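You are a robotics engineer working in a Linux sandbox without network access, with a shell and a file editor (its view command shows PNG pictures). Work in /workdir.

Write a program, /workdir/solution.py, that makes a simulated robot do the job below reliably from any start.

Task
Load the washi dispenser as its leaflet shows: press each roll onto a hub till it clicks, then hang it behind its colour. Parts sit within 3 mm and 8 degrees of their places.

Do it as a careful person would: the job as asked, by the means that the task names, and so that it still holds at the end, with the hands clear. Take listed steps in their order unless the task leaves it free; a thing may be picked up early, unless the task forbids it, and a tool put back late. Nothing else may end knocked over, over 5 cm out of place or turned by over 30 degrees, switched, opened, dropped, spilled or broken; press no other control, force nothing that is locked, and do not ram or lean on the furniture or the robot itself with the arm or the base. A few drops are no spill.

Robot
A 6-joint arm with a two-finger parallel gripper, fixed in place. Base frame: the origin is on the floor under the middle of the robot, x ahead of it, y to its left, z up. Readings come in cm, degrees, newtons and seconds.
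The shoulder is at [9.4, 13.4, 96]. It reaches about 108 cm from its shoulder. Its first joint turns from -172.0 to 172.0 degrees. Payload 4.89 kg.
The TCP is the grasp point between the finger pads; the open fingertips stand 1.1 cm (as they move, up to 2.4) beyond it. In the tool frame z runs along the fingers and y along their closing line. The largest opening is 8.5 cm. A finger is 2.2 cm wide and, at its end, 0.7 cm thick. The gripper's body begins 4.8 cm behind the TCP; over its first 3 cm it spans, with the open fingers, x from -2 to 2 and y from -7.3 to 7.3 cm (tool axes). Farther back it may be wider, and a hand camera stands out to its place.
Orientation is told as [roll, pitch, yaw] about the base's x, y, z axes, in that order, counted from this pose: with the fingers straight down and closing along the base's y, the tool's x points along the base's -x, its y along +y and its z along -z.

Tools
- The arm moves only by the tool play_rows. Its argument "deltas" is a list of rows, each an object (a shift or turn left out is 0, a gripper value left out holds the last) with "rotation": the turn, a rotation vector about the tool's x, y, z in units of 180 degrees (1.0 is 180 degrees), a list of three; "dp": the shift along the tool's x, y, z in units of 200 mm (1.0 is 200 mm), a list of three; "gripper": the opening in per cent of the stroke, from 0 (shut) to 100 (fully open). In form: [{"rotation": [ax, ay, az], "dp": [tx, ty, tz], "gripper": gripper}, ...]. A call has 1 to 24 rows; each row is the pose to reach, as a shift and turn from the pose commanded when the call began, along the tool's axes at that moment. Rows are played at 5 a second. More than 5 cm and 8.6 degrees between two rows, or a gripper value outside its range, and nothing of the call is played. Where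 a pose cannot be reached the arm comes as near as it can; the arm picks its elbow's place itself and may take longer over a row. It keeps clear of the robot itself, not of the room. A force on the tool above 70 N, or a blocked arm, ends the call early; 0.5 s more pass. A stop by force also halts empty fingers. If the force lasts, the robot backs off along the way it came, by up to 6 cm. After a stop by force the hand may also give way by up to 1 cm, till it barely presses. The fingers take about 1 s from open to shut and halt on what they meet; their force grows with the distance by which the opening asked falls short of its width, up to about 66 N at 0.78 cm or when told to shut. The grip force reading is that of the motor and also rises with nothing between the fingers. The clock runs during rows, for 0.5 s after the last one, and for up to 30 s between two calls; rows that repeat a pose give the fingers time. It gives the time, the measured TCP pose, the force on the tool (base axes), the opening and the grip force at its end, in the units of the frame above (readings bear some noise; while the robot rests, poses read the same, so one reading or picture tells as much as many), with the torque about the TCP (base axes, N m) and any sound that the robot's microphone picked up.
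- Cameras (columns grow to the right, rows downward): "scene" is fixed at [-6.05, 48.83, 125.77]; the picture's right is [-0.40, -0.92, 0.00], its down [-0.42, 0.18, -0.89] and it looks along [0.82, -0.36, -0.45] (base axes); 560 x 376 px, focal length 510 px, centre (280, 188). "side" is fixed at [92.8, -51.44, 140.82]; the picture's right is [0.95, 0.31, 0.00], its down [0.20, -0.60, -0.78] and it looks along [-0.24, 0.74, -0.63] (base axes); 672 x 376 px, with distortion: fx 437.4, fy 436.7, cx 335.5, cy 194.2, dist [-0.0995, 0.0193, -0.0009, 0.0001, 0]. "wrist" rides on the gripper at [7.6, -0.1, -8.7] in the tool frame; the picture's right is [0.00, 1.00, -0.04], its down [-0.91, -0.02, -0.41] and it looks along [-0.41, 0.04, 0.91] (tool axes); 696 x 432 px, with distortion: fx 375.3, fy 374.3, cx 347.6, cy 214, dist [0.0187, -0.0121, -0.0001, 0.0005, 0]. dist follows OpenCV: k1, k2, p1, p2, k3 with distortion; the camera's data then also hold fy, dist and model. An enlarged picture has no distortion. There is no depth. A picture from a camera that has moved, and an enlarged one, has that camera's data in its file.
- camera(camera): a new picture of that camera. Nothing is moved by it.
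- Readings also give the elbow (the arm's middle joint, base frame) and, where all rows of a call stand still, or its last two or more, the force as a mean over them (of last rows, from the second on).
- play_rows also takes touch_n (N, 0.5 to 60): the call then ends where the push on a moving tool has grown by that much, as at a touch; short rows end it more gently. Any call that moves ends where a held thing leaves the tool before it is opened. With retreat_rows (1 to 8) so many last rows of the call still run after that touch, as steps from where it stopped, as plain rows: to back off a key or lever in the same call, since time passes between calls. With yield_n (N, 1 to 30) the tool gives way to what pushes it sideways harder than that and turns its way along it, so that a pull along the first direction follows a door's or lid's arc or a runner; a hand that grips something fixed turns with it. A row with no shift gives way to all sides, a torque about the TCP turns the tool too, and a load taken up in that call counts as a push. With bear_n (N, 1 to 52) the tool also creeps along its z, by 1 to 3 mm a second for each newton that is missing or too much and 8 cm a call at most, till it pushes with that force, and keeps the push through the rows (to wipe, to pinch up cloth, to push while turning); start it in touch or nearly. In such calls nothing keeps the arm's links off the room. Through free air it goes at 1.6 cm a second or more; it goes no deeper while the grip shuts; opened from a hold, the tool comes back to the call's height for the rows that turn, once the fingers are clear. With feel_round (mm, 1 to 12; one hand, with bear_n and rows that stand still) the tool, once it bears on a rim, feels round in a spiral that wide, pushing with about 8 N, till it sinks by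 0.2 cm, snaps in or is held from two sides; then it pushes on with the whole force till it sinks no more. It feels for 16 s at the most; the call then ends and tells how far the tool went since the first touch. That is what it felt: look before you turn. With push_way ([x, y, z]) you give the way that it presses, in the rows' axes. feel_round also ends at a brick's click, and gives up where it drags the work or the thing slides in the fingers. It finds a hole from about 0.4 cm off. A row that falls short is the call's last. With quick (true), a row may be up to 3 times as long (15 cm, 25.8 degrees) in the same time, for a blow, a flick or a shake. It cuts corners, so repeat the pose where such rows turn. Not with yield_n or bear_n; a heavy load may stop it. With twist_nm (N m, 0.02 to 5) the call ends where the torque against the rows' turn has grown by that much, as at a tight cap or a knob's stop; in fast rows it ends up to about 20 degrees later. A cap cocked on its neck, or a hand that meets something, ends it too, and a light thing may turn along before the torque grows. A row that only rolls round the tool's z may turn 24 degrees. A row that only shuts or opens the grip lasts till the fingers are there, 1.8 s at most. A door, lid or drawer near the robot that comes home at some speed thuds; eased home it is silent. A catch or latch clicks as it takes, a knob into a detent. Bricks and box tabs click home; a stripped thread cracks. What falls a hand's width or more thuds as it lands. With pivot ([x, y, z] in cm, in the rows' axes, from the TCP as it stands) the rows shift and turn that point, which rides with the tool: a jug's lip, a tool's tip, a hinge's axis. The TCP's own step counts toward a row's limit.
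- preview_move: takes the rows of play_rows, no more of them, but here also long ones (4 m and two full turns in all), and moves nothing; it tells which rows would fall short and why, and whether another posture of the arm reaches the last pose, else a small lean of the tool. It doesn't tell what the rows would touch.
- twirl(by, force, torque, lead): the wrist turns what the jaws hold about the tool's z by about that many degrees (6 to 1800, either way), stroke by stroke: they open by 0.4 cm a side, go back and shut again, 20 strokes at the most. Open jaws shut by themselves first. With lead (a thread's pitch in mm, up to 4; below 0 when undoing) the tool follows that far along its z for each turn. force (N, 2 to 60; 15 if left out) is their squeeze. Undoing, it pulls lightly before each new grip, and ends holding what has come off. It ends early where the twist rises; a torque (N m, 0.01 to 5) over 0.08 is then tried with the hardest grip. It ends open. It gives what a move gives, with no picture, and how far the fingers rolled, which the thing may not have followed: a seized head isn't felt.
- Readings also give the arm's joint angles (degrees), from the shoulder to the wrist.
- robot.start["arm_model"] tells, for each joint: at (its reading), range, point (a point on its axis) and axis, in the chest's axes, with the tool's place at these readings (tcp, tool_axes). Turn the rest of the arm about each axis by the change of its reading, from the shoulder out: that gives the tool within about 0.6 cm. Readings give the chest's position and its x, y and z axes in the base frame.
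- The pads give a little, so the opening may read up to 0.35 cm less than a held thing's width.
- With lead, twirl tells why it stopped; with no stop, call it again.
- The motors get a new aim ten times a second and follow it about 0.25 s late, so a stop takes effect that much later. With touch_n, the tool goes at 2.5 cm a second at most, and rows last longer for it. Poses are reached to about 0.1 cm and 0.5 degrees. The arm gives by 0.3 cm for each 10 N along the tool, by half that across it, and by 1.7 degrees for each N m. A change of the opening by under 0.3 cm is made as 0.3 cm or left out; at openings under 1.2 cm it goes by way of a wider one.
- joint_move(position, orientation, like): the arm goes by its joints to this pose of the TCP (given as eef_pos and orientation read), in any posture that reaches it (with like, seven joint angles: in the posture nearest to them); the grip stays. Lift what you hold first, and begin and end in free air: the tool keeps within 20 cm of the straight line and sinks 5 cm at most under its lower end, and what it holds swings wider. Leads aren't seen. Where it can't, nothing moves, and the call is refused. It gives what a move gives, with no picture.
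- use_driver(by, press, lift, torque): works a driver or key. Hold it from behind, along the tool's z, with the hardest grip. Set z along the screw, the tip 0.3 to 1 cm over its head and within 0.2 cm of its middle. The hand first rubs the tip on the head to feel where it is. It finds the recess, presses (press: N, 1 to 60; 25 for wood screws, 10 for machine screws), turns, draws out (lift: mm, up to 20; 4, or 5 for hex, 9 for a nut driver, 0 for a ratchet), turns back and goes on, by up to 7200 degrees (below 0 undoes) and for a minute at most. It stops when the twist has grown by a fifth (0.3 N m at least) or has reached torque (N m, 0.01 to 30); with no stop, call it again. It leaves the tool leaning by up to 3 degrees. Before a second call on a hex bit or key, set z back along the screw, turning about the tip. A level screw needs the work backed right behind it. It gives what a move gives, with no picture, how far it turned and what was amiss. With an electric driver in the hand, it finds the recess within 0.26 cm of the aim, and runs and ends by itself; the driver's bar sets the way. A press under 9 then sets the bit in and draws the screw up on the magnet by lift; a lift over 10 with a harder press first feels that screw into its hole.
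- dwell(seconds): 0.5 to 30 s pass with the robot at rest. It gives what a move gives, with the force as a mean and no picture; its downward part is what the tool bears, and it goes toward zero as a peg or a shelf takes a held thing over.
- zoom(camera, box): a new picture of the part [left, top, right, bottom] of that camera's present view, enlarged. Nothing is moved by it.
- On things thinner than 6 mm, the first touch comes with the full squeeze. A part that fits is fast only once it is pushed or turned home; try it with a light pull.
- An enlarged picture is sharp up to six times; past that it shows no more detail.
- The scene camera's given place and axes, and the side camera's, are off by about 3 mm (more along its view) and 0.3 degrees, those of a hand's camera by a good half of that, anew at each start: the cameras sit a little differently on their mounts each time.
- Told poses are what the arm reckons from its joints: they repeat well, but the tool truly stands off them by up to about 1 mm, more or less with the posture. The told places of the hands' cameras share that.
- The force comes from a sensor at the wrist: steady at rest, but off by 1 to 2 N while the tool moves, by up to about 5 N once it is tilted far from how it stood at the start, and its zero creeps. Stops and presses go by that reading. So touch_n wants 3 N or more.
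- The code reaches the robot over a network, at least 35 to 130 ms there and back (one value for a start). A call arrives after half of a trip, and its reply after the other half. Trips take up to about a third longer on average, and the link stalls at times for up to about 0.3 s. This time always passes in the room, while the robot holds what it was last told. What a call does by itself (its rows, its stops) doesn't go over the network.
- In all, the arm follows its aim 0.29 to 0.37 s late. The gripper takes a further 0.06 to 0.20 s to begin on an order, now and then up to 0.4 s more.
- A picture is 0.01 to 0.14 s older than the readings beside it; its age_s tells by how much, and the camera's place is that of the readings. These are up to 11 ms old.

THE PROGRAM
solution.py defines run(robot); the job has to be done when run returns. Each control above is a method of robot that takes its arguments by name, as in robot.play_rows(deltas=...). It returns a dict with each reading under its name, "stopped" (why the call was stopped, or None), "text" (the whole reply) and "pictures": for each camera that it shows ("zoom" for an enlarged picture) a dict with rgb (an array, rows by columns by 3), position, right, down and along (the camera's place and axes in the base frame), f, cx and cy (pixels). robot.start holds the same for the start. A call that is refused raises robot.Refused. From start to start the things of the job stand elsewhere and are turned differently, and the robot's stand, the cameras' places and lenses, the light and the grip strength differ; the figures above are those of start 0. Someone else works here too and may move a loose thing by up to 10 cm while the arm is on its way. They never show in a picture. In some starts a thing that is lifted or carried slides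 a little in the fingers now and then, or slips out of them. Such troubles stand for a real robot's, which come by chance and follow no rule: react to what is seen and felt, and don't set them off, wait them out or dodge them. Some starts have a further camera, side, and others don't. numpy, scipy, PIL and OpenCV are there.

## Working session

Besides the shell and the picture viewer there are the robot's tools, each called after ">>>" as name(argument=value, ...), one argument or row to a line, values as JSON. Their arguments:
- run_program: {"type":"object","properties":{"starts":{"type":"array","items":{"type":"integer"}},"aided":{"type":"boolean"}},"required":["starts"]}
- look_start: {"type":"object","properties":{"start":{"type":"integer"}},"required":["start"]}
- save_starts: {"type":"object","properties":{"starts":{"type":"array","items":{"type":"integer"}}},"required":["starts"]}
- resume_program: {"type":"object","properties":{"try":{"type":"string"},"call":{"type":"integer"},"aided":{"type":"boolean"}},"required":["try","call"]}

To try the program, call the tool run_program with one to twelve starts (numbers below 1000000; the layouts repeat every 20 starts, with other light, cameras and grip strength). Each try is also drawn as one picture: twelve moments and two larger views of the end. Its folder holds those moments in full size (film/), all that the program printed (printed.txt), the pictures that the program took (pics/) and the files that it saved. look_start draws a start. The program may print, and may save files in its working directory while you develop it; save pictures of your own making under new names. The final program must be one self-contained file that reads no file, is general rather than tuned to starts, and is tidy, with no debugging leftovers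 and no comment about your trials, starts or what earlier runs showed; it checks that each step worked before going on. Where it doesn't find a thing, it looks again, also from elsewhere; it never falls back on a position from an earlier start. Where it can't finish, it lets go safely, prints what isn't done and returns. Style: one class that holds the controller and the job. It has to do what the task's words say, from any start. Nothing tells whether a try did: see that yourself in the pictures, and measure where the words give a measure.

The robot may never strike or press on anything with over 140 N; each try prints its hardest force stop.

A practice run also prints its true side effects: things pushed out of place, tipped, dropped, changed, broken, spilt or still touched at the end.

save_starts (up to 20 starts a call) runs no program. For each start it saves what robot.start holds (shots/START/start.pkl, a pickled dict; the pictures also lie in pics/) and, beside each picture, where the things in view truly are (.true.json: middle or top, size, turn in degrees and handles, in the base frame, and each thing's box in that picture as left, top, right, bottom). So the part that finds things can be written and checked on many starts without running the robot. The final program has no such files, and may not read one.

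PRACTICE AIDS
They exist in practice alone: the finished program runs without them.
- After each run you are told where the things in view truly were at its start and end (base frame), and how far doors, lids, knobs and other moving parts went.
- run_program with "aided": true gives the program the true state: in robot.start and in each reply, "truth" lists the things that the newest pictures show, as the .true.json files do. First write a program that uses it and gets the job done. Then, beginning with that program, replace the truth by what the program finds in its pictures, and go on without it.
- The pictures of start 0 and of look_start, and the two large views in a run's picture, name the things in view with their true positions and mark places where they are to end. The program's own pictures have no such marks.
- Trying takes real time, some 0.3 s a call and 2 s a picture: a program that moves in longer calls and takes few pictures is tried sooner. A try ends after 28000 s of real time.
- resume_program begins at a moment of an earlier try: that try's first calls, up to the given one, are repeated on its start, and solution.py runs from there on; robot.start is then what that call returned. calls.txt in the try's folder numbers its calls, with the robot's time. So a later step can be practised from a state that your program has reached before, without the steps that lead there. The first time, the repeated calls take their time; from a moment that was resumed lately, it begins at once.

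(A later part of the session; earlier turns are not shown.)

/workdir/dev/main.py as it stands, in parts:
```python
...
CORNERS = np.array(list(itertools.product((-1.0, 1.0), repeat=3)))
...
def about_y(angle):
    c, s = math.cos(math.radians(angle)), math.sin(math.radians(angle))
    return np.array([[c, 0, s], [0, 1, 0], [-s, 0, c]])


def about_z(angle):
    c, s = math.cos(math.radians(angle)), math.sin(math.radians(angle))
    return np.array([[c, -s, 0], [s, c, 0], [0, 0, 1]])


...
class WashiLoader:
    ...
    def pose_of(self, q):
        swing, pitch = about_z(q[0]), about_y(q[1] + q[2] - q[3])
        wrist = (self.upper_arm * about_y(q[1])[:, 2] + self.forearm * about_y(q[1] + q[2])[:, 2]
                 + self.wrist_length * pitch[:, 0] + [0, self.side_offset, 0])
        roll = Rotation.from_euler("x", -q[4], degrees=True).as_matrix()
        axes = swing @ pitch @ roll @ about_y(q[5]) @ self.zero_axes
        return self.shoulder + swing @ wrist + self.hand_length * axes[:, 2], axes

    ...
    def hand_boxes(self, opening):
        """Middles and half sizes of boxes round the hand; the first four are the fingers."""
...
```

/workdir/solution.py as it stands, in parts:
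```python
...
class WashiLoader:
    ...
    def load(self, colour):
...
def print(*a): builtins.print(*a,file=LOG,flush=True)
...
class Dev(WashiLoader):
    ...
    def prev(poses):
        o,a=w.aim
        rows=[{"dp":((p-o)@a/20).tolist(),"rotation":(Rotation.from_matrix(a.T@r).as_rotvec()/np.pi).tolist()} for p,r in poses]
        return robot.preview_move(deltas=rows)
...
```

```bash
cd /workdir; sed -n 421,820p dev/main.py
```

```text
        off = abs(np.angle(tone * np.exp(-1j * math.radians(hue)), deg=True))
        return np.float32((2 - 2 * off / span).clip(0, 1) * ((abs(tone) - least) / (0.5 * self.wood)).clip(0, 1))

    def spots(self, views, shade, centre, axis, reach, inside, outside):
        """Places on a plane, best first, where a shade fills one band of radii but not the others."""
        cell = max(0.1, reach / 250, inside[1] / 20)
        border = max(band[1] for band in outside)
        line = np.arange(-round((reach + border) / cell), round((reach + border) / cell) + 1) * cell
        plane = (centre + lattice(line, line, 0) @ frame(axis).T).reshape(len(line), len(line), 3)
        near = line[abs(line) <= border]
        radii = np.hypot(*np.meshgrid(near, near))
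        kernels = [np.float32((radii >= low) & (radii <= high)) for low, high in (inside, *outside)]
        total, count = 0.0, 0.0
        for view in views:
            pixels = self.project(view, plane)
            seen = np.float32(sample(self.unhidden(view, self.boards if reach > 3 else ()), pixels) > 0.99)
            values = sample(self.likeness(view, shade), pixels) * seen
            shares = [cv2.filter2D(seen, -1, k / k.sum()) for k in kernels]
            means = [cv2.filter2D(values, -1, k / k.sum()) / share.clip(0.01) for k, share in zip(kernels, shares)]
            usable = (shares[0] > 0.6) & (np.min(shares, axis=0) > 0.3)
            total, count = total + usable * (means[0] - np.sum(means[1:], axis=0)), count + usable
        score = total / np.maximum(count, min(2, len(views))) * (np.hypot(*np.meshgrid(line, line)) <= reach)
        peaks = (score == ndimage.maximum_filter(score, int(2 * inside[1] / cell) + 3)) & (score > 0.1)
        return sorted(zip(score[peaks], plane[peaks]), key=lambda spot: -spot[0])[:8]

    def trace_edges(self, view, points, outward, along, weights, reach, error):
        """For each outline point, where the weighted colour falls most steeply outward."""
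        offsets = np.linspace(-reach, reach, 41)
        pixels = self.project(view, points[:, None] + offsets[:, None] * outward[:, None], error)
        image = cv2.GaussianBlur(view["rgb"] * self.gains, (0, 0), 1.2)
        profile = (sample(image, pixels) * weights[:, None]).sum(axis=2)
        fall = -ndimage.gaussian_filter1d(profile, 1.5, axis=1, order=1, mode="nearest")
        seen = ndimage.minimum_filter1d(sample(self.unhidden(view), pixels), 5, axis=1) > 0.99
        rows, peak = np.arange(len(points)), (fall * seen)[:, 1:-1].argmax(axis=1) + 1
        before, at, after = (fall[rows, peak + k] for k in (-1, 0, 1))
        part = (0.5 * (before - after) / np.minimum(before - 2 * at + after, -1e-6)).clip(-1, 1)
        found = pixels[rows, peak] + part[:, None] * (pixels[rows, peak + 1] - pixels[rows, peak])
        tangent = unit(self.project(view, points + 0.02 * along, error) - pixels[:, 20])
        drop = profile[rows, (peak - 8).clip(0)] - profile[rows, (peak + 8).clip(0, 40)]
        per_cm = view["f"] / np.linalg.norm(points.mean(axis=0) - view["position"])
        normal = np.column_stack([-tangent[:, 1], tangent[:, 0]]) / per_cm
        return found, normal, seen[:, 20] & (drop > 6), seen[:, 20]

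    def fit_outline(self, views, outline, weights, guess, spread, reaches, error_of=lambda x: None):
        """Fit an outline's parameters to edges. Gives them, and the share of the outline that agrees."""
        x = guess

        def misses(trial):
            points = outline(trial)[0]
            return np.concatenate([((self.project(view, points, error_of(trial)) - found) * normal).sum(axis=1)[good]
                                   for view, (found, normal, good, _) in zip(views, edges)])

        def costs(trial):
            miss = misses(trial)
            return np.concatenate([miss / np.sqrt(1 + (miss * 8 / reach) ** 2) / 0.02, (trial - guess) / spread])

        for reach in reaches:
            edges = [self.trace_edges(view, *outline(x), weights, reach, error_of(x)) for view in views]
            x = least_squares(costs, x, x_scale=spread, max_nfev=30).x
        in_view = max(sum(edge[3].sum() for edge in edges), 0.4 * len(weights) * len(views))
        return x, (abs(misses(x)) < 0.04).sum() / in_view

    # ------------------------------------------------------------------ finding things

    def on_dispenser(self, points):
        """Base-frame places of points given along the marks, behind them and over the table."""
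        return self.dispenser[:3] + self.scale * (points - MARK_HEIGHT * UP) @ about_z(self.dispenser[3]).T

    def slot(self, colour):
        along = (self.order.index(colour) - 1.5) * PITCH
        return self.on_dispenser(np.array([along, AXLE_BACK, AXLE_HEIGHT])), about_z(self.dispenser[3])[:, 0]

    def seat(self, foot):
        return foot + self.scale * (FLANGE_THICKNESS + ROLL_WIDTH / 2) * UP, UP

    def at_height(self, point, height):
        return np.array([point[0], point[1], self.table + self.scale * height])

    def balance_colours(self, views):
        """Take the bright, pale bulk of the pictures as grey."""
        pixels = np.vstack([view["rgb"][::6, ::6].reshape(-1, 3) for view in views])
        pale = pixels[(abs(chroma(pixels)) < 0.35) & (pixels.min(axis=1) > 70) & (pixels.max(axis=1) < 240)]
        if len(pale):
            self.gains = np.float32(np.median(pale.mean(axis=1, keepdims=True) / pale, axis=0))

    def find_table(self, views):
        """The table's height: that at which the views agree best on a square of dark hubs."""
        best = (0.45, None)
        for z in self.shoulder[2] - np.arange(10, 32, 1.0):
            centre = np.array([self.shoulder[0] + 25, 0, z])
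            spots = self.spots(views, "dark", centre, UP, 65, (0, 1.5), [(2.3, 2.9)])
            for group in itertools.combinations(spots, 4):
                points = np.array([spot[1] for spot in group])
                sides = np.sort([np.linalg.norm(a - b) for a, b in itertools.combinations(points, 2)])
                score = np.mean([spot[0] for spot in group])
                if np.allclose(sides, HUB_SPACING * np.sqrt([1, 1, 1, 1, 2, 2]), rtol=0.13) and score > best[0]:
                    best = (score, points.mean(axis=0), sides[:4].mean() / HUB_SPACING)
        if best[1] is None:
            return None
        _, middle, self.scale = best
        self.table = middle[2] - self.scale * BLOCK_HEIGHT
        patch = (self.at_height(middle, BLOCK_HEIGHT) + 1.5 * spokes(UP, 12))[None]
        tones = [abs(chroma(sample(view["rgb"] * self.gains, self.project(view, patch)))) for view in views
                 if sample(self.unhidden(view), self.project(view, patch)).min() > 0.99]
        if tones:
            self.wood = float(np.median(tones))
        return middle

    def find_hubs(self, views, near):
        """Find the hub block and the free hubs on it."""
        s = self.scale
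        top = self.at_height(near, BLOCK_HEIGHT)
        dark = self.spots(views, "dark", top + 0.6 * UP, UP, 22, (0, 1.5 * s), [(2.3 * s, 2.9 * s)])
        for score, middle in self.spots(views, "wood", top, UP, 16, (0, 7 * s), [(9 * s, 11 * s)]):
            feet = [point - 0.6 * UP for strength, point in dark
                    if strength > 0.45 and abs(np.linalg.norm((point - middle)[:2]) - s * HUB_SPACING / 2 ** 0.5) < 1.8]
            free = [foot for foot in feet if all(np.linalg.norm(foot - centre) > 2.5 or colour == self.held
                                                 for colour, (centre, _) in self.rolls.items())]
            if score > 0.25 and feet:
                middle = np.mean(feet, axis=0) if len(feet) == 4 else middle
                self.block, self.hubs = np.append(middle, bearing(feet[0] - middle) + 45), free
                return True
        return False

    def find_dispenser(self, views, near, reach):
        """Find the row of four colour marks, and the order of the colours."""
        centre = self.at_height(near, MARK_HEIGHT)
        spots = [[(score, point, colour) for score, point in self.spots(views, colour, centre, UP, reach, (0, 0.5), [(1.1, 1.6)])]
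                 for colour in HUES]
        steps, best = np.arange(4) - 1.5, (0.6,)
        for group in itertools.product(*spots):
            group = sorted(group, key=lambda spot, way=group[1][1] - group[0][1]: spot[1] @ way)
            scores, points, colours = zip(*group)
            middle, step = np.mean(points, axis=0), steps @ points / (steps @ steps)
            crooked = abs(middle + np.outer(steps, step) - points).max()
            if crooked < 0.5 and abs(np.linalg.norm(step) / (PITCH * self.scale) - 1) < 0.1 and sum(scores) > best[0]:
                best = (sum(scores), middle, step, list(colours))
        if len(best) == 1:
            return False
        _, middle, step, colours = best
        if not self.order:
            self.order = colours[::max((1, -1), key=lambda way: self.ribbing(views, middle, way * step))]
        if self.order not in (colours, colours[::-1]):
            return False
        self.dispenser = np.append(middle, bearing(step if self.order == colours else -step))
        return True

    def ribbing(self, views, middle, step):
        """How strongly the pictures show the edges of uprights behind marks that are `step` apart."""
        grid = lattice(np.linspace(-2, 2, 81), np.linspace(1.2, 2.1, 10), 0)[:, :2].reshape(10, 81, 2)
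        patch, strengths = middle + grid @ np.array([step, np.cross(UP, step)]), [0.0]
        for view in views:
            pixels = self.project(view, patch)
            if sample(self.unhidden(view), pixels).min() > 0.99:
                edges = abs(np.diff(sample(self.likeness(view, "dark"), pixels).mean(axis=0)))
                strengths.append(edges.reshape(4, -1).sum(axis=1).min())
        return np.percentile(strengths, 70)

    def roll_spots(self, views, colour, face, axis, reach):
        s = self.scale
        return self.spots(views, colour, face, axis, reach, (1.8 * s, 2.3 * s), [(0, 1.3 * s), (2.8 * s, 3.3 * s)])

    def find_flat_roll(self, views, colour, near, reach):
        for score, face in self.roll_spots(views, colour, self.at_height(near, ROLL_WIDTH), UP, reach)[:1]:
            if score > 0.3:
                self.rolls[colour] = self.at_height(face, ROLL_WIDTH / 2), UP
                return True
        return False

    def find_clutter(self, views):
        """Triangulate whatever stands up from the table; tall clusters become flat boards."""
        sift, matcher = cv2.SIFT_create(contrastThreshold=0.025), cv2.BFMatcher()
        features = [sift.detectAndCompute(cv2.cvtColor(view["rgb"], cv2.COLOR_RGB2GRAY),
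                                          1 - self.silhouette(view, view["hand"])) for view in views]
        points = [np.zeros((0, 3))]
        for (a, (keys_a, looks_a)), (b, (keys_b, looks_b)) in itertools.combinations(zip(views, features), 2):
            base = b["position"] - a["position"]
            if not 6 < np.linalg.norm(base) < 30 or min(len(keys_a), len(keys_b)) < 2:
                continue
            pairs = [m for m, rival in matcher.knnMatch(looks_a, looks_b, k=2) if m.distance < 0.75 * rival.distance]
            if not pairs:
                continue
            ray_a = self.rays(a, [keys_a[m.queryIdx].pt for m in pairs])
            ray_b = self.rays(b, [keys_b[m.trainIdx].pt for m in pairs])
            normal = np.cross(ray_a, ray_b)
            depth = (np.cross(base, ray_b) * normal).sum(axis=1) / (normal ** 2).sum(axis=1).clip(1e-9)
            meet = (abs(unit(normal) @ base) < 0.25) & (depth > 15) & (depth < 100)
            points.append((self.camera_pose(a)[0] + depth[:, None] * ray_a)[meet])
        points = np.vstack(points)
        points = points[(points[:, 2] > self.table + 0.8) & (points[:, 2] < self.table + 36)]
        points = points[cKDTree(points).query_ball_point(points, 2.0, return_length=True) >= 4]
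        self.boards, faces = [], []
        while (board := self.fit_board(points[points[:, 2] > self.table + 7])) is not None:
            across, upward = np.linspace(0, 1, 35), np.linspace(0, 1, 25)
            face = board[0] + lattice(across, upward, 0)[:, :2] @ (board[1:3] - board[0])
            stand = [np.linspace(top, self.at_height(2 * top - foot, 0), 20)
                     for foot, top in zip(np.linspace(*board[:2], 20)[1:-1], np.linspace(*board[2:], 20)[1:-1])]
            points = points[cKDTree(face).query(points)[0] > 2.5]
            self.boards.append(board)
            faces += [face, *stand]
        low = points[points[:, 2] < self.table + 7]
        low = np.unique(np.round(low / 0.4), axis=0) * 0.4
        self.clutter = np.vstack([*faces, *(low + 0.6 * side for side in spokes(UP, 4))])

    def fit_board(self, points):
        """Corners of the largest leaning board among these points, feet first; None if there is none."""
        if len(points) < 25:
            return None
        tree, random, on = cKDTree(points), np.random.default_rng(0), points[:0]
        for seed in points[random.integers(len(points), size=300)]:
            a, b = points[random.choice(tree.query_ball_point(seed, 15), 2)]
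            normal = unit(np.cross(a - seed, b - seed))
            if 0.1 < abs(normal[2]) < 0.8:
                flat = points[abs((points - seed) @ normal) < 0.5]
                along = (flat - seed) @ frame(normal)[:, 1]
                line = np.sort(along)
                gaps = line[1:][np.diff(line) > 9]
                flat = flat[np.searchsorted(gaps, along, "right") == np.searchsorted(gaps, 0, "right")]
                on = max(on, flat, key=len)
        if len(on) < 25:
            return None
        middle = on.mean(axis=0)
        normal = np.linalg.svd(on - middle, full_matrices=False)[2][2]
        downhill, level, _ = frame(normal).T
        sides, slopes = (on - middle) @ level, (on - middle) @ downhill
        foot = (self.table - middle[2]) / min(downhill[2], -0.5)
        return np.array([middle + slope * downhill + side * level
                         for slope in (foot, slopes.min() - 2.5) for side in (sides.min() - 2, sides.max() + 2)])

    def marks_outline(self, x):
        """Edge points of the marks, with their normals and tangents, for (place, bearing, scale)."""
        long_sides = lattice(np.linspace(-0.28, 0.28, 4) * MARK_LENGTH, [-MARK_WIDTH / 2, MARK_WIDTH / 2], 0)
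        short_sides = lattice([-MARK_LENGTH / 2, MARK_LENGTH / 2], np.linspace(-0.18, 0.18, 4) * MARK_WIDTH, 0)
        points = np.vstack([np.vstack([long_sides, short_sides]) + (i * PITCH, 0, 0) for i in np.arange(4) - 1.5])
        outward = np.tile(np.sign(np.vstack([long_sides * (0, 1, 0), short_sides * (1, 0, 0)])), (4, 1))
        turn = about_z(x[3]).T
        return x[:3] + x[4] * points @ turn, outward @ turn, np.cross(UP, outward @ turn)

    def marks_weights(self):
        return np.repeat([hue_weights(colour) for colour in self.order], 16, axis=0)

    def measure_dispenser(self, view, height_spread=0.05):
        """Refine the dispenser's place. Gives the enlarged picture, or None if the marks aren't there."""
        guess = np.append(self.dispenser, self.scale)
        close = self.enlarge(view, self.on_dispenser(lattice([-6.2, 6.2], [-1, 1], MARK_HEIGHT)))
        x, agreed = self.fit_outline([close], self.marks_outline, self.marks_weights(), guess,
                                     np.array([1, 1, height_spread, 10, 1e-5]), (0.8, 0.4, 0.15))
        if agreed < 0.45:
            return None
        self.dispenser = x[:4]
        return close

    def measure_hub(self, view, foot):
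        """The exact place of the hub near `foot`, from the rim of its flange; None if there is none."""
        s = self.scale
        spots = self.spots([view], "dark", foot + 0.6 * UP, UP, 2.0, (0, 1.5 * s), [(2.3 * s, 2.9 * s)])
        rim = spokes(UP, 72)
        facing = rim @ unit((view["position"] - foot) * (1, 1, 0))
        rim, facing = rim[facing > -0.25], facing[facing > -0.25]
        shape = s * (FLANGE_RADIUS * rim + np.outer(facing < 0, FLANGE_THICKNESS * UP))
        for guess in [foot] + [point - 0.6 * UP for _, point in spots[:1]]:
            x, agreed = self.fit_outline([view], lambda x: (x + shape, rim, np.cross(UP, rim)),
                                         np.tile([-1.0, 0, 0], (len(rim), 1)), guess, np.array([1, 1, 0.001]),
                                         (0.7, 0.3, 0.15))
            if agreed > 0.6:
                return x
        return None

    def measure_roll(self, views, colour, place, loose):
        """Refine a roll's place from the rims of the face in view; None if it isn't there.

        Unless it is `loose`, the face is taken to stay in its plane.
        """
        (centre, axis), s, eye = place, self.scale, views[0]["position"]
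        side = np.sign((eye - centre) @ axis)
        flanged = colour in self.clicked and side < 0
        axes = frame(side * axis)
        ring = spokes(UP, 60)
        facing = ring @ unit((eye - centre) @ axes)
        outer = ring[facing < 0.1]
        inner = ring * (FLANGE_RADIUS if flanged else CORE_RADIUS) + np.outer(flanged * (facing < 0), FLANGE_THICKNESS * UP)
        shape = s * (np.vstack([inner, ROLL_RADIUS * outer]) + ROLL_WIDTH / 2 * UP)
        outward = np.vstack([-ring, outer])

        def turned(x):
            return axes @ cv2.Rodrigues(np.radians([x[3], x[4], 0]))[0]

        def outline(x):
            turn = turned(x).T
            return centre + axes @ x[:3] + shape @ turn, outward @ turn, np.cross(UP, outward) @ turn

        face = centre + s * ROLL_WIDTH / 2 * axes[:, 2]
        spread = np.array([1, 1, 1, 15, 15] if loose else [1, 1, 0.01, 0.1, 0.1])
        for point in [spot[1] for spot in self.roll_spots(views[:1], colour, face, axes[:, 2], 2.0)[:1]] + [face]:
            guess = np.append((point - face) @ axes, [0, 0])
            x, agreed = self.fit_outline(views, outline, np.tile(hue_weights(colour), (len(shape), 1)),
                                         guess, spread, (0.5, 0.3, 0.12))
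            if agreed > 0.6:
                return centre + axes @ x[:3], side * turned(x)[:, 2]
        return None

    def held_place(self):
        position, axes = self.measured_pose()
        return position + axes @ self.in_hand[0], axes @ self.in_hand[1]

    def enlarge_roll(self, view, place):
        centre, axis = place
        rim = centre + (self.scale * ROLL_RADIUS + 0.8) * spokes(axis, 12)
        return self.enlarge(view, np.vstack([rim + 0.8 * axis, rim - 0.8 * axis]))

    def shows_dome(self, view, place):
        """Whether the face in view shows the pale card core with a dark hub in it."""
        (centre, axis), s = place, self.scale
        face = centre + s * ROLL_WIDTH / 2 * np.sign((view["position"] - centre) @ axis) * axis
        radii = np.arange(0.5, 1.85, 0.04)
        rings = face + s * radii[:, None, None] * spokes(axis, 36)
        light = sample(np.float32(view["rgb"]), self.project(view, rings)).min(axis=2) + 5
        self.ratio = np.median(light[radii > 1.45].max(axis=0)) / np.percentile(light[radii < 1.35], 70)
        return self.ratio > 1.8

    def measure_held(self, view):
        """See how the roll sits in the fingers now. Gives the enlarged picture."""
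        position, axes = self.measured_pose()
        centre, _ = self.held_place()
        close = self.enlarge_roll(view, self.held_place())
        for turn in (0, -20, 20, -40, 40):
            place = self.measure_roll([close], self.held, (centre, axes @ about_y(turn) @ self.in_hand[1]), loose=True)
            if place is not None:
                self.in_hand = (place[0] - position) @ axes, place[1] @ axes
                return close
        raise RuntimeError("can't make out the roll in the fingers")

    def fit_body(self, views, colour, centre, axes):
        """The place at which a whole roll best covers its colour in the views; None if it covers too little."""
        maps = []
        for view in views:
            size = 2 * int(0.25 * view["f"] / np.linalg.norm(view["position"] - centre)) + 1
            filled = cv2.morphologyEx(self.likeness(view, colour), cv2.MORPH_CLOSE, np.ones((size, size)))
            maps.append(cv2.GaussianBlur((filled - 0.4) * self.unhidden(view), (0, 0), size / 5))
        ring, wall = spokes(UP, 36), ROLL_RADIUS - CORE_RADIUS
        bands = [(ROLL_RADIUS, height * ROLL_WIDTH / 8, ring, ROLL_WIDTH / 4) for height in (-3, -1, 1, 3)]
        bands += [(CORE_RADIUS + share * wall, side * ROLL_WIDTH / 2, np.tile(side * UP, (36, 1)), wall / 2)
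                  for side in (1, -1) for share in (0.25, 0.75)]
        shape = self.scale * np.vstack([radius * ring + height * UP for radius, height, _, _ in bands])
        normals = np.vstack([band[2] for band in bands])
        areas = np.repeat([radius * width for radius, _, _, width in bands], 36)

        def uncovered(x, mean=False):
            turn = frame(unit(x[3:])).T
            points, total, area = x[:3] + shape @ turn, 0.0, 0.0
            for view, values in zip(views, maps):
                shown = areas * (normals @ turn * unit(view["position"] - points)).sum(axis=1).clip(0)
                total, area = total - shown @ sample(values, self.project(view, points[None]))[0], area + shown.sum()
            return total / area if mean else total + (np.linalg.norm(x[3:]) - 2) ** 2

        starts = sorted((np.append(centre, 2 * axis) for axis in axes), key=uncovered)[:5]
        fits = [minimize(uncovered, x, method="Nelder-Mead",
                         options={"initial_simplex": x + 0.6 * np.eye(7, 6), "xatol": 0.02, "fatol": 0.1}) for x in starts]
        x = min(fits, key=lambda fit: fit.fun).x
        self.cover = -uncovered(x, mean=True)
        return (x[:3], unit(x[3:])) if self.cover > 0.25 else None

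    # ------------------------------------------------------------------ looking round

    def scan(self, headings, radius, tilt):
        """Pictures from an arc round the robot, high over everything on the table."""
        views = []
        for heading in sorted(headings, reverse=bool(bearing(self.aim[0] - self.shoulder) > np.mean(headings))):
            axes = about_z(heading) @ about_y(self.lens_slant - tilt) @ FINGERS_DOWN
            position = self.shoulder + about_z(heading) @ (radius, 0, 28) - axes @ self.lens
            if self.joints_of(position, axes) is not None:
                self.travel((position, axes))
                views.append(self.look())
        return views

    def viewpoint(self, target, distance, tilt, heading, aside):
        """A free pose from which the camera sees a point, as nearly as may be from the wished side."""
        changes = itertools.product(range(-180, 180, 15), range(-30, 51, 10), (0, 6, 12, 20))
        for swing, lean, back in sorted(changes, key=lambda c: abs(c[0]) / 3 + abs(c[1]) + 2 * c[2]):
            axes = about_z(heading + swing) @ about_y(SIGHT - tilt - lean) @ FINGERS_DOWN
            eye = target - (distance + back) * axes @ about_y(-SIGHT)[:, 2] + aside * axes[:, 1]
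            position = eye - axes @ self.lens
            line = np.linspace(eye, target + 9 * unit(eye - target), 10)
            if self.room(position, axes, self.reply["width"], True) > 1.4 and self.obstacles.query(line)[0].min() > 2:
                return position, axes
        raise RuntimeError("no free place to look from")

    def look_at(self, target, distance=22.0, tilt=10.0, turn=0.0, aside=0.0):
        self.map_obstacles()
        self.travel(self.viewpoint(target, distance, tilt, bearing(target - self.shoulder) + turn, aside))
        return self.look()

    def survey(self):
        """Find the table, the kit and whatever else stands about."""
        self.opening = 8.5
        self.shift(max(0, self.shoulder[2] + 19 - self.aim[0][2]) * UP)
        views = []
        for headings, radius in ((range(-70, 51, 20), 40), (range(-120, 121, 20), 48)):
            views += self.scan(headings, radius, 18)
            self.balance_colours(views)
```

```bash
cd /workdir; sed -n 821,1200p dev/main.py
```

```text
            block = self.find_table(views)
            if block is None:
                continue
            views += self.scan(bearing(block - self.shoulder) + np.arange(-52, 53, 13), radius + 18, 30)
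            self.find_clutter(views)
            self.order = []
            if self.find_hubs(views, block) and self.find_dispenser(views, block, 50) and self.calibrate():
                break
        else:
            raise RuntimeError("the hubs and the dispenser were not found")
        self.find_clutter(views)
        self.find_hubs(views, block)
        self.lost = {colour for colour in self.order if not self.find_flat_roll(views, colour, self.dispenser, 60)}
        clutter, self.clutter = self.clutter, self.clutter[:0]
        self.map_obstacles()
        self.clutter = clutter[self.obstacles.query(clutter)[0] > 2.2]

    def calibrate(self):
        """From the marks seen from all round: the kit's size, the table's height and the camera's offsets."""
        views = []
        for stand in ((26, 5, 0, 11), (26, 5, 0, -11), (19, 25, -160), (19, 30, -80), (17, 5, 0), (19, 30, 10),
                      (19, 25, 100)):
            view = self.look_at(self.dispenser[:3], *stand)
            before = self.dispenser
            close = self.find_dispenser([view], before, 18) and self.measure_dispenser(view, 0.5)
            if np.linalg.norm((self.dispenser - before)[:2]) > 1.5:
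                views = []
            if close:
                views.append(close)
        if len(views) < 3:
            return False
        guess = np.concatenate([self.dispenser, [self.scale], np.zeros(6)])
        spread = np.array([2, 2, 2, 10, 0.05, 0.1, 0.1, 0.25, 0.1, 0.1, 0.1])
        x, agreed = self.fit_outline(views, self.marks_outline, self.marks_weights(), guess, spread,
                                     (0.8, 0.5, 0.3, 0.15, 0.15), lambda x: x[5:])
        if agreed < 0.6:
            return False
        self.dispenser, self.scale, self.lens_error = x[:4], x[4], x[5:]
        self.table = x[2] - self.scale * MARK_HEIGHT
        return True

    def inspect_roll(self, colour, near):
        """Look at a spot from three sides, and find how the roll lies there; None if it doesn't."""
        views = [self.enlarge(self.look_at(near, 22, 32, turn), near + 3.4 * CORNERS) for turn in (-120, 0, 120)]
        place = self.fit_body(views, colour, near, [UP, *spokes(UP, 24)[:12], *unit(UP + 0.6 * spokes(UP, 8))])
        if place is None:
            return None
        centre, axis = place
        slants = np.array([unit(view["position"] - centre) @ axis for view in views])
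        frontal = np.argmax(abs(slants))
        side = np.sign(slants[frontal])
        facing = [views[i] for i in np.argsort(-side * slants) if side * slants[i] > 0.4 or i == frontal]
        flanged = colour in self.clicked and not self.shows_dome(views[frontal], place)
        place = centre, (-side if flanged else side) * axis
        return self.measure_roll(facing, colour, place, loose=True) or place

    def search_roll(self, colour):
        """Find a roll again: round its last place first, then over the whole table."""
        last = self.rolls.get(colour, [self.dispenser[:3]])[0]
        self.grip(8.5)
        for reach in (20, 60):
            if reach == 20:
                views = [self.look_at(last, 36, 5, turn, aside) for turn, aside in ((0, -9), (0, 9), (90, 0))]
            else:
                headings = bearing(last - self.shoulder) + np.arange(-45, 46, 15)
                views = self.scan(headings, 40, 15) + self.scan(headings, 60, 25)
            blobs = [spot for height in (1.2, 2.6, 4.2, 6.0) for spot in
                     self.spots(views, colour, self.at_height(last, height), UP, reach, (0, 2.3), [(3.3, 4.0)])]
            tried = []
            for _, point in sorted(blobs, key=lambda spot: -spot[0]):
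                if len(tried) < 3 and all(np.linalg.norm((point - other)[:2]) > 4 for other in tried):
                    tried.append(point)
                    place = self.inspect_roll(colour, point)
                    if place is not None:
                        self.rolls[colour] = place
                        self.lost.discard(colour)
                        return
        raise RuntimeError("the roll is nowhere to be seen")

    def search_kit(self):
        """Find the hubs and the dispenser again."""
        views = [self.look_at(self.block[:3], 40, 5, turn) for turn in (-60, 60)]
        self.find_hubs(views, self.block)
        views = [self.look_at(self.dispenser[:3], 40, 5, turn) for turn in (60, -60)]
        if self.find_dispenser(views, self.dispenser, 20):
            across = (self.dispenser[3] - bearing(self.dispenser[:3] - self.shoulder)) % 180 - 90
            self.measure_dispenser(self.look_at(self.dispenser[:3], 24, 5, across))

    def check_hung(self, colours):
        """Look over the dispenser from its front and its back; rolls that aren't in their slots count as lost."""
        middle = np.mean([self.slot(colour)[0] for colour in colours], axis=0)
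        across = (self.dispenser[3] - bearing(middle - self.shoulder)) % 180 - 90
        views = [self.look_at(middle, 22, tilt, across) for tilt in (-15, 30)]
        if self.find_dispenser(views, self.dispenser, 15):
            self.measure_dispenser(views[-1])
        for colour in colours:
            centre, axis = self.slot(colour)
            place = self.fit_body(views, colour, centre, [axis * np.sign(axis @ self.rolls[colour][1])])
            self.rolls[colour] = place or self.rolls[colour]
            if place is None or not self.in_slot(colour):
                self.lost.add(colour)

    # ------------------------------------------------------------------ planning grasps

    def jaws(self):
        """The opening with which a roll is approached and left."""
        return 2 * ROLL_RADIUS * self.scale + 1.1

    def way_out(self, axes):
        return axes @ (3.5 * axes[2, 0], 0, 3.5 * axes[2, 2] - 4.5)

    def merit(self, pose):
        """How good a pose is for taking or leaving a roll: room first, then a short way there."""
        position, axes = pose
        least = 1.5
        for offset in [np.zeros(3), 4 * UP, *np.outer([0.2, 0.5, 1], self.way_out(axes)), 9 * UP]:
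            least = min(least, self.room(position + offset, axes, self.jaws()))
            if least < 0:
                return least
        return least - abs(self.joints_of(*pose) - self.joints_of(*self.aim)).max() / 1500

    def lowest_corner(self, position, axes):
        """The height of the fingertips' lowest corner, when they hold a roll."""
        radius = ROLL_RADIUS * self.scale
        return position[2] + fingertip(2 * radius) * axes[2, 2] - abs(axes[2, :2]) @ (PAD_HALF_WIDTH, radius + 0.7)

    def grasp_pose(self, place, spin, lean):
        """The pads on the roll's rim, the fingers leaning off its axis with the camera on the upper side."""
        centre, axis = place
        axes = frame(-axis) @ about_z(spin) @ about_y(lean)
        position = centre - (fingertip(2 * ROLL_RADIUS * self.scale) - 1.3) * axes[:, 2]
        on_block = abs((centre - self.block[:3]) @ about_z(self.block[3]))[:2].max() < BLOCK_SIDE / 2 * self.scale
        lack = max(0, (self.block[2] if on_block else self.table) + 0.2 - self.lowest_corner(position, axes))
        return position + min(lack / max(axis[2], 0.1), 1.15) * axis, axes

    def placing_pose(self, in_hand, place, spin):
        (centre, axis), across = in_hand, np.array([0.0, 1.0, 0.0])
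        across = unit(across - axis[1] * axis)
        axes = frame(place[1]) @ about_z(spin) @ np.array([np.cross(across, axis), across, axis])
        return place[0] - axes @ centre, axes

    def plan_placing(self, in_hand, place):
        """The best turn about the roll's axis for leaving it at a place, with its merit."""
        if place[1][2] > 0.7:
            options = [(spin, 0) for spin in range(0, 360, 10)]
        else:
            options = [(half + off, abs(off) / 25) for half in (0, 180) for off in (0, -8, 8, -16, 16)]
        return max((self.merit(self.placing_pose(in_hand, place, spin)) - cost, spin) for spin, cost in options)

    def plan_grasp(self, place, goal, sided):
        """The best grasp that also lets the roll be left at `goal`, with its merit and the roll's axis.

        A roll that isn't `sided` may be left either way round.
        """
        best = (-math.inf, None, None)
        for side, lean in itertools.product((1, -1), (0, 10, 20, 30, 40, 50, 55, 60, 65, 70, 80, 90)):
            if side * place[1][2] < -0.5:
                continue
            poses = [self.grasp_pose((place[0], side * place[1]), spin, lean) for spin in range(0, 360, 10)]
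            merits = [self.merit(pose) - abs(pose[1][2, 1]) for pose in poses]
            (position, axes), cost = poses[np.argmax(merits)], lean / 100 * goal[1][2]
            if max(merits) - cost > best[0]:
                axis = place[1] if sided else side * place[1]
                leaving, _ = self.plan_placing(((place[0] - position) @ axes, axis @ axes), goal)
                if min(max(merits), leaving) - cost > best[0] and min(max(merits), leaving) > 0.2:
                    best = (min(max(merits), leaving) - cost, (position, axes), axis)
        return best

    def best_hub(self):
        """The free hub that leaves most room for taking a roll off it from the side."""
        if not self.hubs:
            raise RuntimeError("no free hub")
        return max(self.hubs, key=lambda foot: sum(max(0, self.merit(self.grasp_pose(self.seat(foot), spin, 65)))
                                                   for spin in range(0, 360, 10)))

    def plan_pick(self, colour):
        """The grasp for a roll's next move, and the roll's axis for that move.

        Where the hand can't hang it as the leaflet shows, it hangs it the other way round first:
        from there it can be taken from above and turned.
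        """
        if colour in self.clicked:
            centre, axis = self.slot(colour)
            goals = [((centre, axis), 0)] + [((centre, -axis), 0.55)] * (not self.in_slot(colour))
        else:
            goals = [(self.seat(self.best_hub()), 0)]
        plans = [(self.plan_grasp(self.rolls[colour], goal, colour in self.clicked), cost) for goal, cost in goals]
        (_, pose, axis), _ = max(plans, key=lambda plan: plan[0][0] - plan[1])
        if pose is None:
            raise RuntimeError("no free grasp")
        return pose, axis

    # ------------------------------------------------------------------ handling rolls

    def pick(self, colour, just_seen):
        self.map_obstacles(without=colour)
        centre = self.rolls[colour][0]
        (position, axes), axis = self.plan_pick(colour)
        self.map_obstacles()
        self.opening = self.jaws()
        self.travel((position + self.way_out(axes), axes))
        place = self.measure_roll([self.look()], colour, (centre, axis), loose=False)
        if place is None and not just_seen:
            raise RuntimeError("the roll isn't where it was")
        self.rolls[colour] = place = place or (centre, axis)
        position = position + place[0] - centre
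        self.settle_at((position + 0.8 * self.way_out(axes), axes))
        if self.follow([(position, axes)], step=0.4, touch_n=6):
            self.let_go()
            raise RuntimeError("the fingers met something")
        self.grip(0)
        if abs(self.reply["width"] - 2 * ROLL_RADIUS * self.scale) > 0.35:
            self.let_go()
            raise RuntimeError("the fingers didn't close on the roll")
        position, axes = self.measured_pose()
        self.held, self.in_hand = colour, ((place[0] - position) @ axes * (1, 0, 1), unit(place[1] @ axes * (1, 0, 1)))
        self.shift(4 * UP, step=0.8, rest=0)

    def lower(self, place, spin, height):
        """Lower the held roll straight down. Gives how far above the place it came to rest."""
        position, axes = self.placing_pose(self.in_hand, place, spin)
        self.settle_at((position + height * UP, axes))
        for force in (4, 7, 10, 13):
            self.shift(-(height + 0.45) * UP, step=0.25, touch_n=force)
            height = self.aim[0][2] - position[2]
            if height < 0.3:
                break
        return height

    def let_go(self):
        self.held = None
        self.grip(self.jaws())
        self.shift(self.way_out(self.aim[1]), step=1.0, rest=0)

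    def put_back(self):
        """Set the held roll down where it was taken up."""
        centre, axis = self.rolls[self.held]
        self.map_obstacles()
        _, spin = self.plan_placing(self.in_hand, (centre + UP, axis))
        self.travel(self.placing_pose(self.in_hand, (centre + 6 * UP, axis), spin))
        self.lower((centre, axis), spin, 4.5)
        self.let_go()

    def push_home(self, force):
        """Push down, harder step by step up to about this force, until the hub clicks."""
        start, axes = self.aim
        for _ in range(round(force / 5)):
            if "snap" in self.sounds or self.reply["wrist_force"][2] > force - 5:
                break
            self.play([(self.aim[0] - 6 * axes @ (GIVE * axes[2]), axes)])
        self.follow([(start, axes)], step=0.6, rest=0)

    def note_click(self, colour):
        if "snap" in self.sounds:
            self.clicked.add(colour)
            self.hubs = [foot for foot in self.hubs if foot is not self.hub_under(colour)]

    def hub_under(self, colour):
        """The foot of the free hub that a roll has been put over, if any."""
        return next((foot for foot in self.hubs if np.linalg.norm((self.rolls[colour][0] - foot)[:2]) < 0.6), None)

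    def press(self, colour):
        """Put the held roll over a hub and press it home."""
        self.map_obstacles()
        foot = self.best_hub()
        _, spin = self.plan_placing(self.in_hand, self.seat(foot + UP))
        position, axes = self.placing_pose(self.in_hand, self.seat(foot + UP), spin)
        self.travel((position - 11 * axes[:, 2], axes))
        view = self.look()
        self.measure_held(view)
        exact = self.measure_hub(view, foot)
        if exact is None:
            raise RuntimeError("the hub isn't where it was")
        foot[:] = exact
        self.sounds = ""
        if self.lower(self.seat(foot), spin, 3.0) > 1.3:
            self.shift(3 * UP, step=1.0)
            raise RuntimeError("the roll didn't go over the hub")
        position, axes = self.placing_pose(self.in_hand, self.seat(foot), spin)
        if self.lowest_corner(position, axes) > foot[2]:
            self.push_home(36)
        self.rolls[colour] = self.seat(foot)
        self.let_go()
        self.note_click(colour)

    def press_with_fingertips(self, colour):
        """Press home a roll that lies over its hub."""
        self.map_obstacles(without=colour)
        self.opening = 2 * CORE_RADIUS * self.scale
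        on_face = np.array([0, 0, fingertip(self.opening) + ROLL_WIDTH / 2 * self.scale]), -UP
        seat = self.seat(self.hub_under(colour))
        position, axes = self.placing_pose(on_face, seat, self.plan_placing(on_face, seat)[1])
        self.travel((position + 4 * UP, axes))
        self.settle_at((position + 2.5 * UP, axes))
        self.sounds = ""
        if not self.shift(-3 * UP, step=0.25, touch_n=5):
            raise RuntimeError("the roll isn't on its hub")
        self.push_home(60)
        self.shift(5 * UP, step=1.5)
        self.rolls[colour] = seat
        self.note_click(colour)
        if colour not in self.clicked:
            self.pick(colour, just_seen=True)

    def hang(self, colour):
        """Hang the held roll behind its colour."""
        self.map_obstacles()
        centre, axis = self.slot(colour)
        side = 1 if self.plan_placing(self.in_hand, (centre, axis))[0] > 0.4 else -1
        merit, spin = self.plan_placing(self.in_hand, (centre, side * axis))
        if merit < 0.1:
            self.put_back()
            raise RuntimeError("no room to hang the roll as it is held")
        self.travel(self.placing_pose(self.in_hand, (centre + 6.5 * UP, side * axis), spin))
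        view = self.look()
        close = self.measure_held(view)
        if self.in_hand[1] @ (self.lens - self.in_hand[0]) > 0 and not self.shows_dome(close, self.held_place()):
            self.clicked.discard(colour)
            raise RuntimeError("the hub didn't come with the roll")
        if self.measure_dispenser(view) is None:
            raise RuntimeError("the dispenser isn't where it was")
        centre, axis = self.slot(colour)
        place = centre + 0.05 * side * axis, side * axis
        if self.merit(self.placing_pose(self.in_hand, place, spin)) < 0.1:
            raise RuntimeError("the roll has turned in the fingers")
        if abs(self.lower(place, spin, 4.2)) > 0.35:
            self.shift(5 * UP, step=0.8)
            raise RuntimeError("the hub didn't come to rest in its notches")
        self.rolls[colour] = place
        self.let_go()
        self.check_hung([colour])

    # ------------------------------------------------------------------ the job

    def in_slot(self, colour):
        (centre, axis), (wanted, along) = self.rolls[colour], self.slot(colour)
        return np.linalg.norm(centre - wanted) < 0.3 and abs(axis @ along) > math.cos(math.radians(8))

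    def is_done(self, colour):
        return (colour in self.clicked - self.lost and colour != self.held
                and self.in_slot(colour) and self.rolls[colour][1] @ self.slot(colour)[1] > 0)

    def advance(self, colour):
        """Take the next step with a roll, from wherever it is."""
        just_seen = colour in self.lost
        if just_seen:
            self.search_roll(colour)
        if self.is_done(colour):
            return
        if self.held:
            (self.hang if colour in self.clicked else self.press)(colour)
        elif colour not in self.clicked and self.hub_under(colour) is not None:
            self.press_with_fingertips(colour)
        else:
            self.pick(colour, just_seen)

    def load(self, colour):
        for _ in range(24):
            if self.is_done(colour):
                return
            try:
                self.advance(colour)
            except RuntimeError as trouble:
                print(f"{colour}: {trouble}")
                if self.held:
                    self.search_kit()
                else:
                    self.lost.add(colour)

    def run(self):
        self.survey()
        for colour in self.order:
            self.load(colour)
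        self.check_hung(self.order)
        print("not done:", [colour for colour in self.order if not self.is_done(colour)])


def run(robot):
    WashiLoader(robot).run()
```

```bash
cd /workdir; cat solution.py | tail -40; python - <<'E'
import pickle,re,collections,numpy as np
D=pickle.load(open('runs/016_start25/prev.pkl','rb'))
print(len(D), np.shape(D[0][0]))
c=collections.Counter()
for Q,t in D:
    k=re.sub(r'[-\d.]+','N',t); k=re.sub(r'(N, )+','',k)
    c[k[:260]]+=1
for k,v in c.most_common(14): print(v,repr(k))
E
```

```text
        p=super().measure_hub(view,foot); print(' ',d,'hub',self.ag,p is not None and (r2(p),r2(p-foot))); return p
    def measure_dispenser(self,view,*a):
        b=self.dispenser.copy(); c=super().measure_dispenser(view,*a)
        d=self.dump('disp',views=[c or view],before=b)
        print(' ',d,'disp',self.ag,r2(self.dispenser-b)); return c
    def lower(self,place,*a):
        try: return super().lower(place,*a)
        finally: self.held and print('  lowered: off',r2(self.held_place()[0]-place[0]),'F',self.reply['wrist_force'])
    def fit_body(self,views,colour,centre,axes):
        d=self.dump('body',views=views,colour=colour,centre=centre,axes=axes); p=super().fit_body(views,colour,centre,axes)
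        t=self.robot.truth.get(colour+' washi roll',{})
        print(' ',d,'body',colour,'%.2f'%self.cover,p and (r2(p),'d',r2(p[0]-centre),'%.1f'%angle_between(p[1],axes[0])),'true',t.get('centre'),t.get('tilt')); return p
    def shows_dome(self,*a):
        r=super().shows_dome(*a); print('  dome %.2f'%self.ratio); return r
    def pick(self,c,*a,**k):
        print('PICK',c,'#%d t%.0f'%(self.robot.n,self.reply['t'])); g=super().pick(c,*a,**k); print('  in hand',r2(self.in_hand),'w',self.reply['width']); return g
def run(robot):
    try: Dev(Spy(robot)).run()
    except Exception: print(traceback.format_exc()[-700:])

import re
def run(robot):
    w=WashiLoader(robot)
    w.shift((115-w.aim[0][2])*UP)
    q0=np.array([0,15,85,100,90,0.]); w.travel(w.pose_of(q0))
    def prev(poses):
        o,a=w.aim
        rows=[{"dp":((p-o)@a/20).tolist(),"rotation":(Rotation.from_matrix(a.T@r).as_rotvec()/np.pi).tolist()} for p,r in poses]
        return robot.preview_move(deltas=rows)
    rng=np.random.default_rng(1); out=[]
    for i in range(420):
        q=rng.uniform([-60,-5,40,20,15,-172],[50,60,150,200,165,172])
        if i%2: q[4]=rng.uniform(110,165)
        Q=[q0+(q-q0)*t for t in np.linspace(0,1,25)[1:]]
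        try: t=prev([w.pose_of(x) for x in Q])['text']
        except robot.Refused as e: t='refused'
        out.append((Q,t))
    w.robot=None; w.reply=None
    pickle.dump((w,out),open('prev.pkl','wb')) if False else pickle.dump(out,open('prev.pkl','wb'))
    print(w.limits)
420 (24, 6)
329 'every row is in reach'
44 "would fall short: row N (row N: the arm would meet the robot's body; short by N cm and N degrees; no clear posture reaches the last pose from here; it does with the tool turned by [N] degrees about the base axes)"
19 'would fall short: row N (row N: joint N at its end (N is at the shoulder); short by N cm and N degrees; another posture of the arm reaches the last pose)'
14 "would fall short: row N (row N: the arm would meet the robot's body; short by N cm and N degrees; another posture of the arm reaches the last pose)"
14 "would fall short: row N (row N: the arm would meet the robot's body; short by N cm and N degrees; no clear posture reaches the last pose from here)"
```

```bash
cd /workdir; python - <<'E'
import pickle,re,collections,numpy as np
np.set_printoptions(suppress=True,linewidth=200)
D=pickle.load(open('runs/016_start25/prev.pkl','rb'))
rows=[]
for Q,t in D:
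    m=re.search(r'\(row (\d+): (.*?);',t)
    if m:
        i=int(m.group(1))-1
        rows.append((m.group(2)[:12],np.round(Q[i]).astype(int).tolist()))
for r in sorted(rows,key=lambda r:(r[0],r[1][5])): print(r[0][:7],*r[1],end=' | ')
w,T=None,None
import sys; sys.path.insert(0,'dev')
import main; from main import *
w,T=pickle.load(open('dev/w25.pkl','rb')); print(); print(w.limits.tolist(), w.upper_arm,w.forearm,w.wrist_length,w.side_offset,w.hand_length,w.shoulder,w.lens)
E
```

```text
joint 3 -38 2 49 133 144 95 | joint 3 -39 9 63 186 119 106 | joint 3 -24 41 46 30 25 121 | joint 3 -38 26 78 189 100 138 | joint 3 45 8 75 197 153 145 | joint 3 -38 20 66 168 74 156 | joint 6 -10 18 66 37 150 -167 | joint 6 37 29 107 149 112 -153 | joint 6 1 20 109 65 141 -150 | joint 6 33 22 46 71 115 -149 | joint 6 39 38 98 88 94 -142 | joint 6 38 33 94 104 142 -141 | joint 6 41 28 86 138 85 -139 | joint 6 25 51 85 64 124 -133 | joint 6 45 25 127 106 130 -127 | joint 6 -43 4 142 162 135 137 | joint 6 -59 29 54 21 114 141 | joint 6 -31 44 71 107 150 159 | joint 6 -19 40 106 137 118 165 | the arm 13 6 145 123 141 -157 | the arm 41 44 111 166 150 -151 | the arm -9 51 75 27 137 -144 | the arm 35 7 129 59 101 -142 | the arm -42 24 54 130 146 -141 | the arm -12 -1 98 110 147 -135 | the arm 33 45 93 120 147 -131 | the arm -33 31 56 135 147 -131 | the arm -44 58 84 73 150 -129 | the arm -20 41 123 30 126 -126 | the arm -36 16 132 174 148 -125 | the arm 32 35 115 61 130 -113 | the arm 1 40 66 154 148 -108 | the arm -3 53 48 132 152 -101 | the arm -24 10 106 154 148 -100 | the arm 23 20 89 172 151 -99 | the arm -31 18 133 55 99 -99 | the arm -26 36 72 163 151 -99 | the arm 0 22 48 68 155 -97 | the arm 43 53 127 98 157 -88 | the arm 16 20 59 167 154 -87 | the arm 28 17 99 57 161 -85 | the arm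 -35 52 44 76 162 -78 | the arm 33 17 109 112 158 -77 | the arm -37 53 144 146 144 -75 | the arm 25 11 77 124 165 -69 | the arm 22 55 139 119 138 -49 | the arm 1 54 129 42 112 -46 | the arm -50 58 123 81 129 -39 | the arm 34 21 132 49 121 -21 | the arm 35 51 135 43 153 -14 | the arm -50 44 139 58 59 -10 | the arm 6 47 130 62 111 -7 | the arm -16 27 138 65 121 -5 | the arm 41 16 114 110 153 27 | the arm -3 19 58 102 154 29 | the arm -25 1 105 128 152 29 | the arm -10 26 140 95 152 33 | the arm -22 23 133 41 118 35 | the arm 6 27 86 144 150 37 | the arm 20 47 125 56 125 48 | the arm -6 47 86 122 149 50 | the arm 45 40 81 35 150 53 | the arm 23 8 51 27 147 54 | the arm 10 26 89 51 155 57 | the arm 3 1 51 191 151 57 | the arm -4 28 123 47 153 63 | the arm -40 51 137 120 125 64 | the arm 39 47 65 96 148 64 | the arm -44 39 57 128 147 65 | the arm -48 9 63 166 149 68 | the arm -34 40 133 108 148 68 | the arm 33 25 71 28 150 69 | the arm -19 30 137 27 44 69 | the arm -13 32 80 99 148 69 | the arm -31 58 84 58 152 75 | the arm -44 38 111 24 149 75 | the arm 0 54 135 108 120 80 | the arm 38 28 141 143 153 96 | the arm 17 41 127 70 108 100 | the arm -27 33 81 41 159 103 | the arm 19 46 129 88 118 106 | the arm -53 37 134 127 54 117 | the arm 9 18 129 45 84 117 | the arm 19 1 135 65 87 121 | the arm -33 41 117 71 66 124 | the arm 29 45 136 84 136 134 | the arm 14 -3 143 78 123 135 | the arm 40 5 147 68 149 139 | the arm -45 31 141 27 138 152 | the arm -17 14 146 68 152 160 | the arm 2 9 141 28 146 165 | 
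[[-170.0, 170.0], [-95.0, 112.0], [2.0, 164.0], [-66.0, 273.0], [-170.0, 170.0], [-175.0, 175.0]] 42.502168918751856 39.20308600643704 9.99858380453866 13.398738661247457 24.19990792667768 [ 6.   -0.01 96.  ] [ 8.42473522 -0.43527693 -8.43608147]
```

```bash
cd /workdir; cat > dev/t3.py <<'E'
import pickle,re,sys; sys.path.insert(0,'dev')
import main; from main import *
np.set_printoptions(suppress=True,linewidth=200)
w,T=pickle.load(open('dev/w25.pkl','rb'))
D=pickle.load(open('runs/016_start25/prev.pkl','rb'))
def feats(q):
    p,a=w.pose_of(q); m,h=w.hand_boxes(8.5)
    pts=np.vstack([p+(mm+CORNERS*hh)@a.T for mm,hh in zip(m,h)])
    sw=about_z(q[0]); el=w.shoulder+sw@(w.upper_arm*about_y(q[1])[:,2]); end=el+sw@(w.forearm*about_y(q[1]+q[2])[:,2])
    up=np.linspace(w.shoulder,el,20)+13.4*sw[:,1]; fo=np.linspace(el,end,20)
    d=lambda L: cKDTree(L).query(pts)[0].min()
    i=np.argmin(np.linalg.norm((pts-w.shoulder)[:,:2],axis=1))
    return d(up),d(fo),np.linalg.norm((pts-w.shoulder)[i,:2]),*pts[i]
for Q,t in D:
    m=re.search(r'\(row (\d+): the arm',t)
    if m:
        q=Q[int(m.group(1))-1]
        if q[4]<144: print(np.round(q).astype(int),np.round(feats(q)))
E
python dev/t3.py
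```

```text
[-53  37 134 127  54 117] [31. 22. 32. 37. -8. 77.]
[  -9   51   75   27  137 -144] [32.  7. 42. 48. -8. 90.]
[-50  58 123  81 129 -39] [24.  6. 12. 15. -8. 76.]
[-19  30 137  27  44  69] [11. 23. 22. 23. 15. 94.]
[ 17  41 127  70 108 100] [15. 13. 12. 15.  7. 78.]
[ 20  47 125  56 125  48] [16. 11. 10. 15.  4. 83.]
[-16  27 138  65 121  -5] [ 9.  9.  6. 11.  3. 89.]
[-33  41 117  71  66 124] [26. 21. 27. 33.  3. 75.]
[ 19  46 129  88 118 106] [21. 11. 12. 15.  7. 79.]
[  9  18 129  45  84 117] [ 6. 16. 14. 14. 12. 92.]
[ 19   1 135  65  87 121] [ 7. 17. 14. 10. 13. 89.]
[-45  31 141  27 138 152] [ 7.  8.  5. 11.  0. 94.]
[-40  51 137 120 125  64] [25. 10. 11. 13. -9. 72.]
[ 29  45 136  84 136 134] [19.  9.  9. 14.  2. 82.]
[ -20   41  123   30  126 -126] [14.  8. 13. 19. -3. 94.]
[ 14  -3 143  78 123 135] [ 9. 11.  6. 11.  3. 93.]
[  13    6  145  123  141 -157] [25.  8. 22. 28.  5. 94.]
[ 34  21 132  49 121 -21] [ 9.  7.  9. 10.  8. 97.]
[  35    7  129   59  101 -142] [11. 15. 12. 12. 10. 99.]
[-31  18 133  55  99 -99] [ 6. 15. 11. 16.  3. 99.]
[ 22  55 139 119 138 -49] [26.  4.  8. 14.  1. 71.]
[  0  54 135 108 120  80] [24. 11.  7. 13.  1. 74.]
[  32   35  115   61  130 -113] [27.  9. 23. 26. 12. 83.]
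[-22  23 133  41 118  35] [ 7. 11.  7. 13.  2. 97.]
[  1  54 129  42 112 -46] [ 8.  8.  7. 13.  1. 90.]
[  6  47 130  62 111  -7] [11. 11.  8. 14.  1. 84.]
[-50  44 139  58  59 -10] [ 7. 20. 17. 22.  5. 86.]
```

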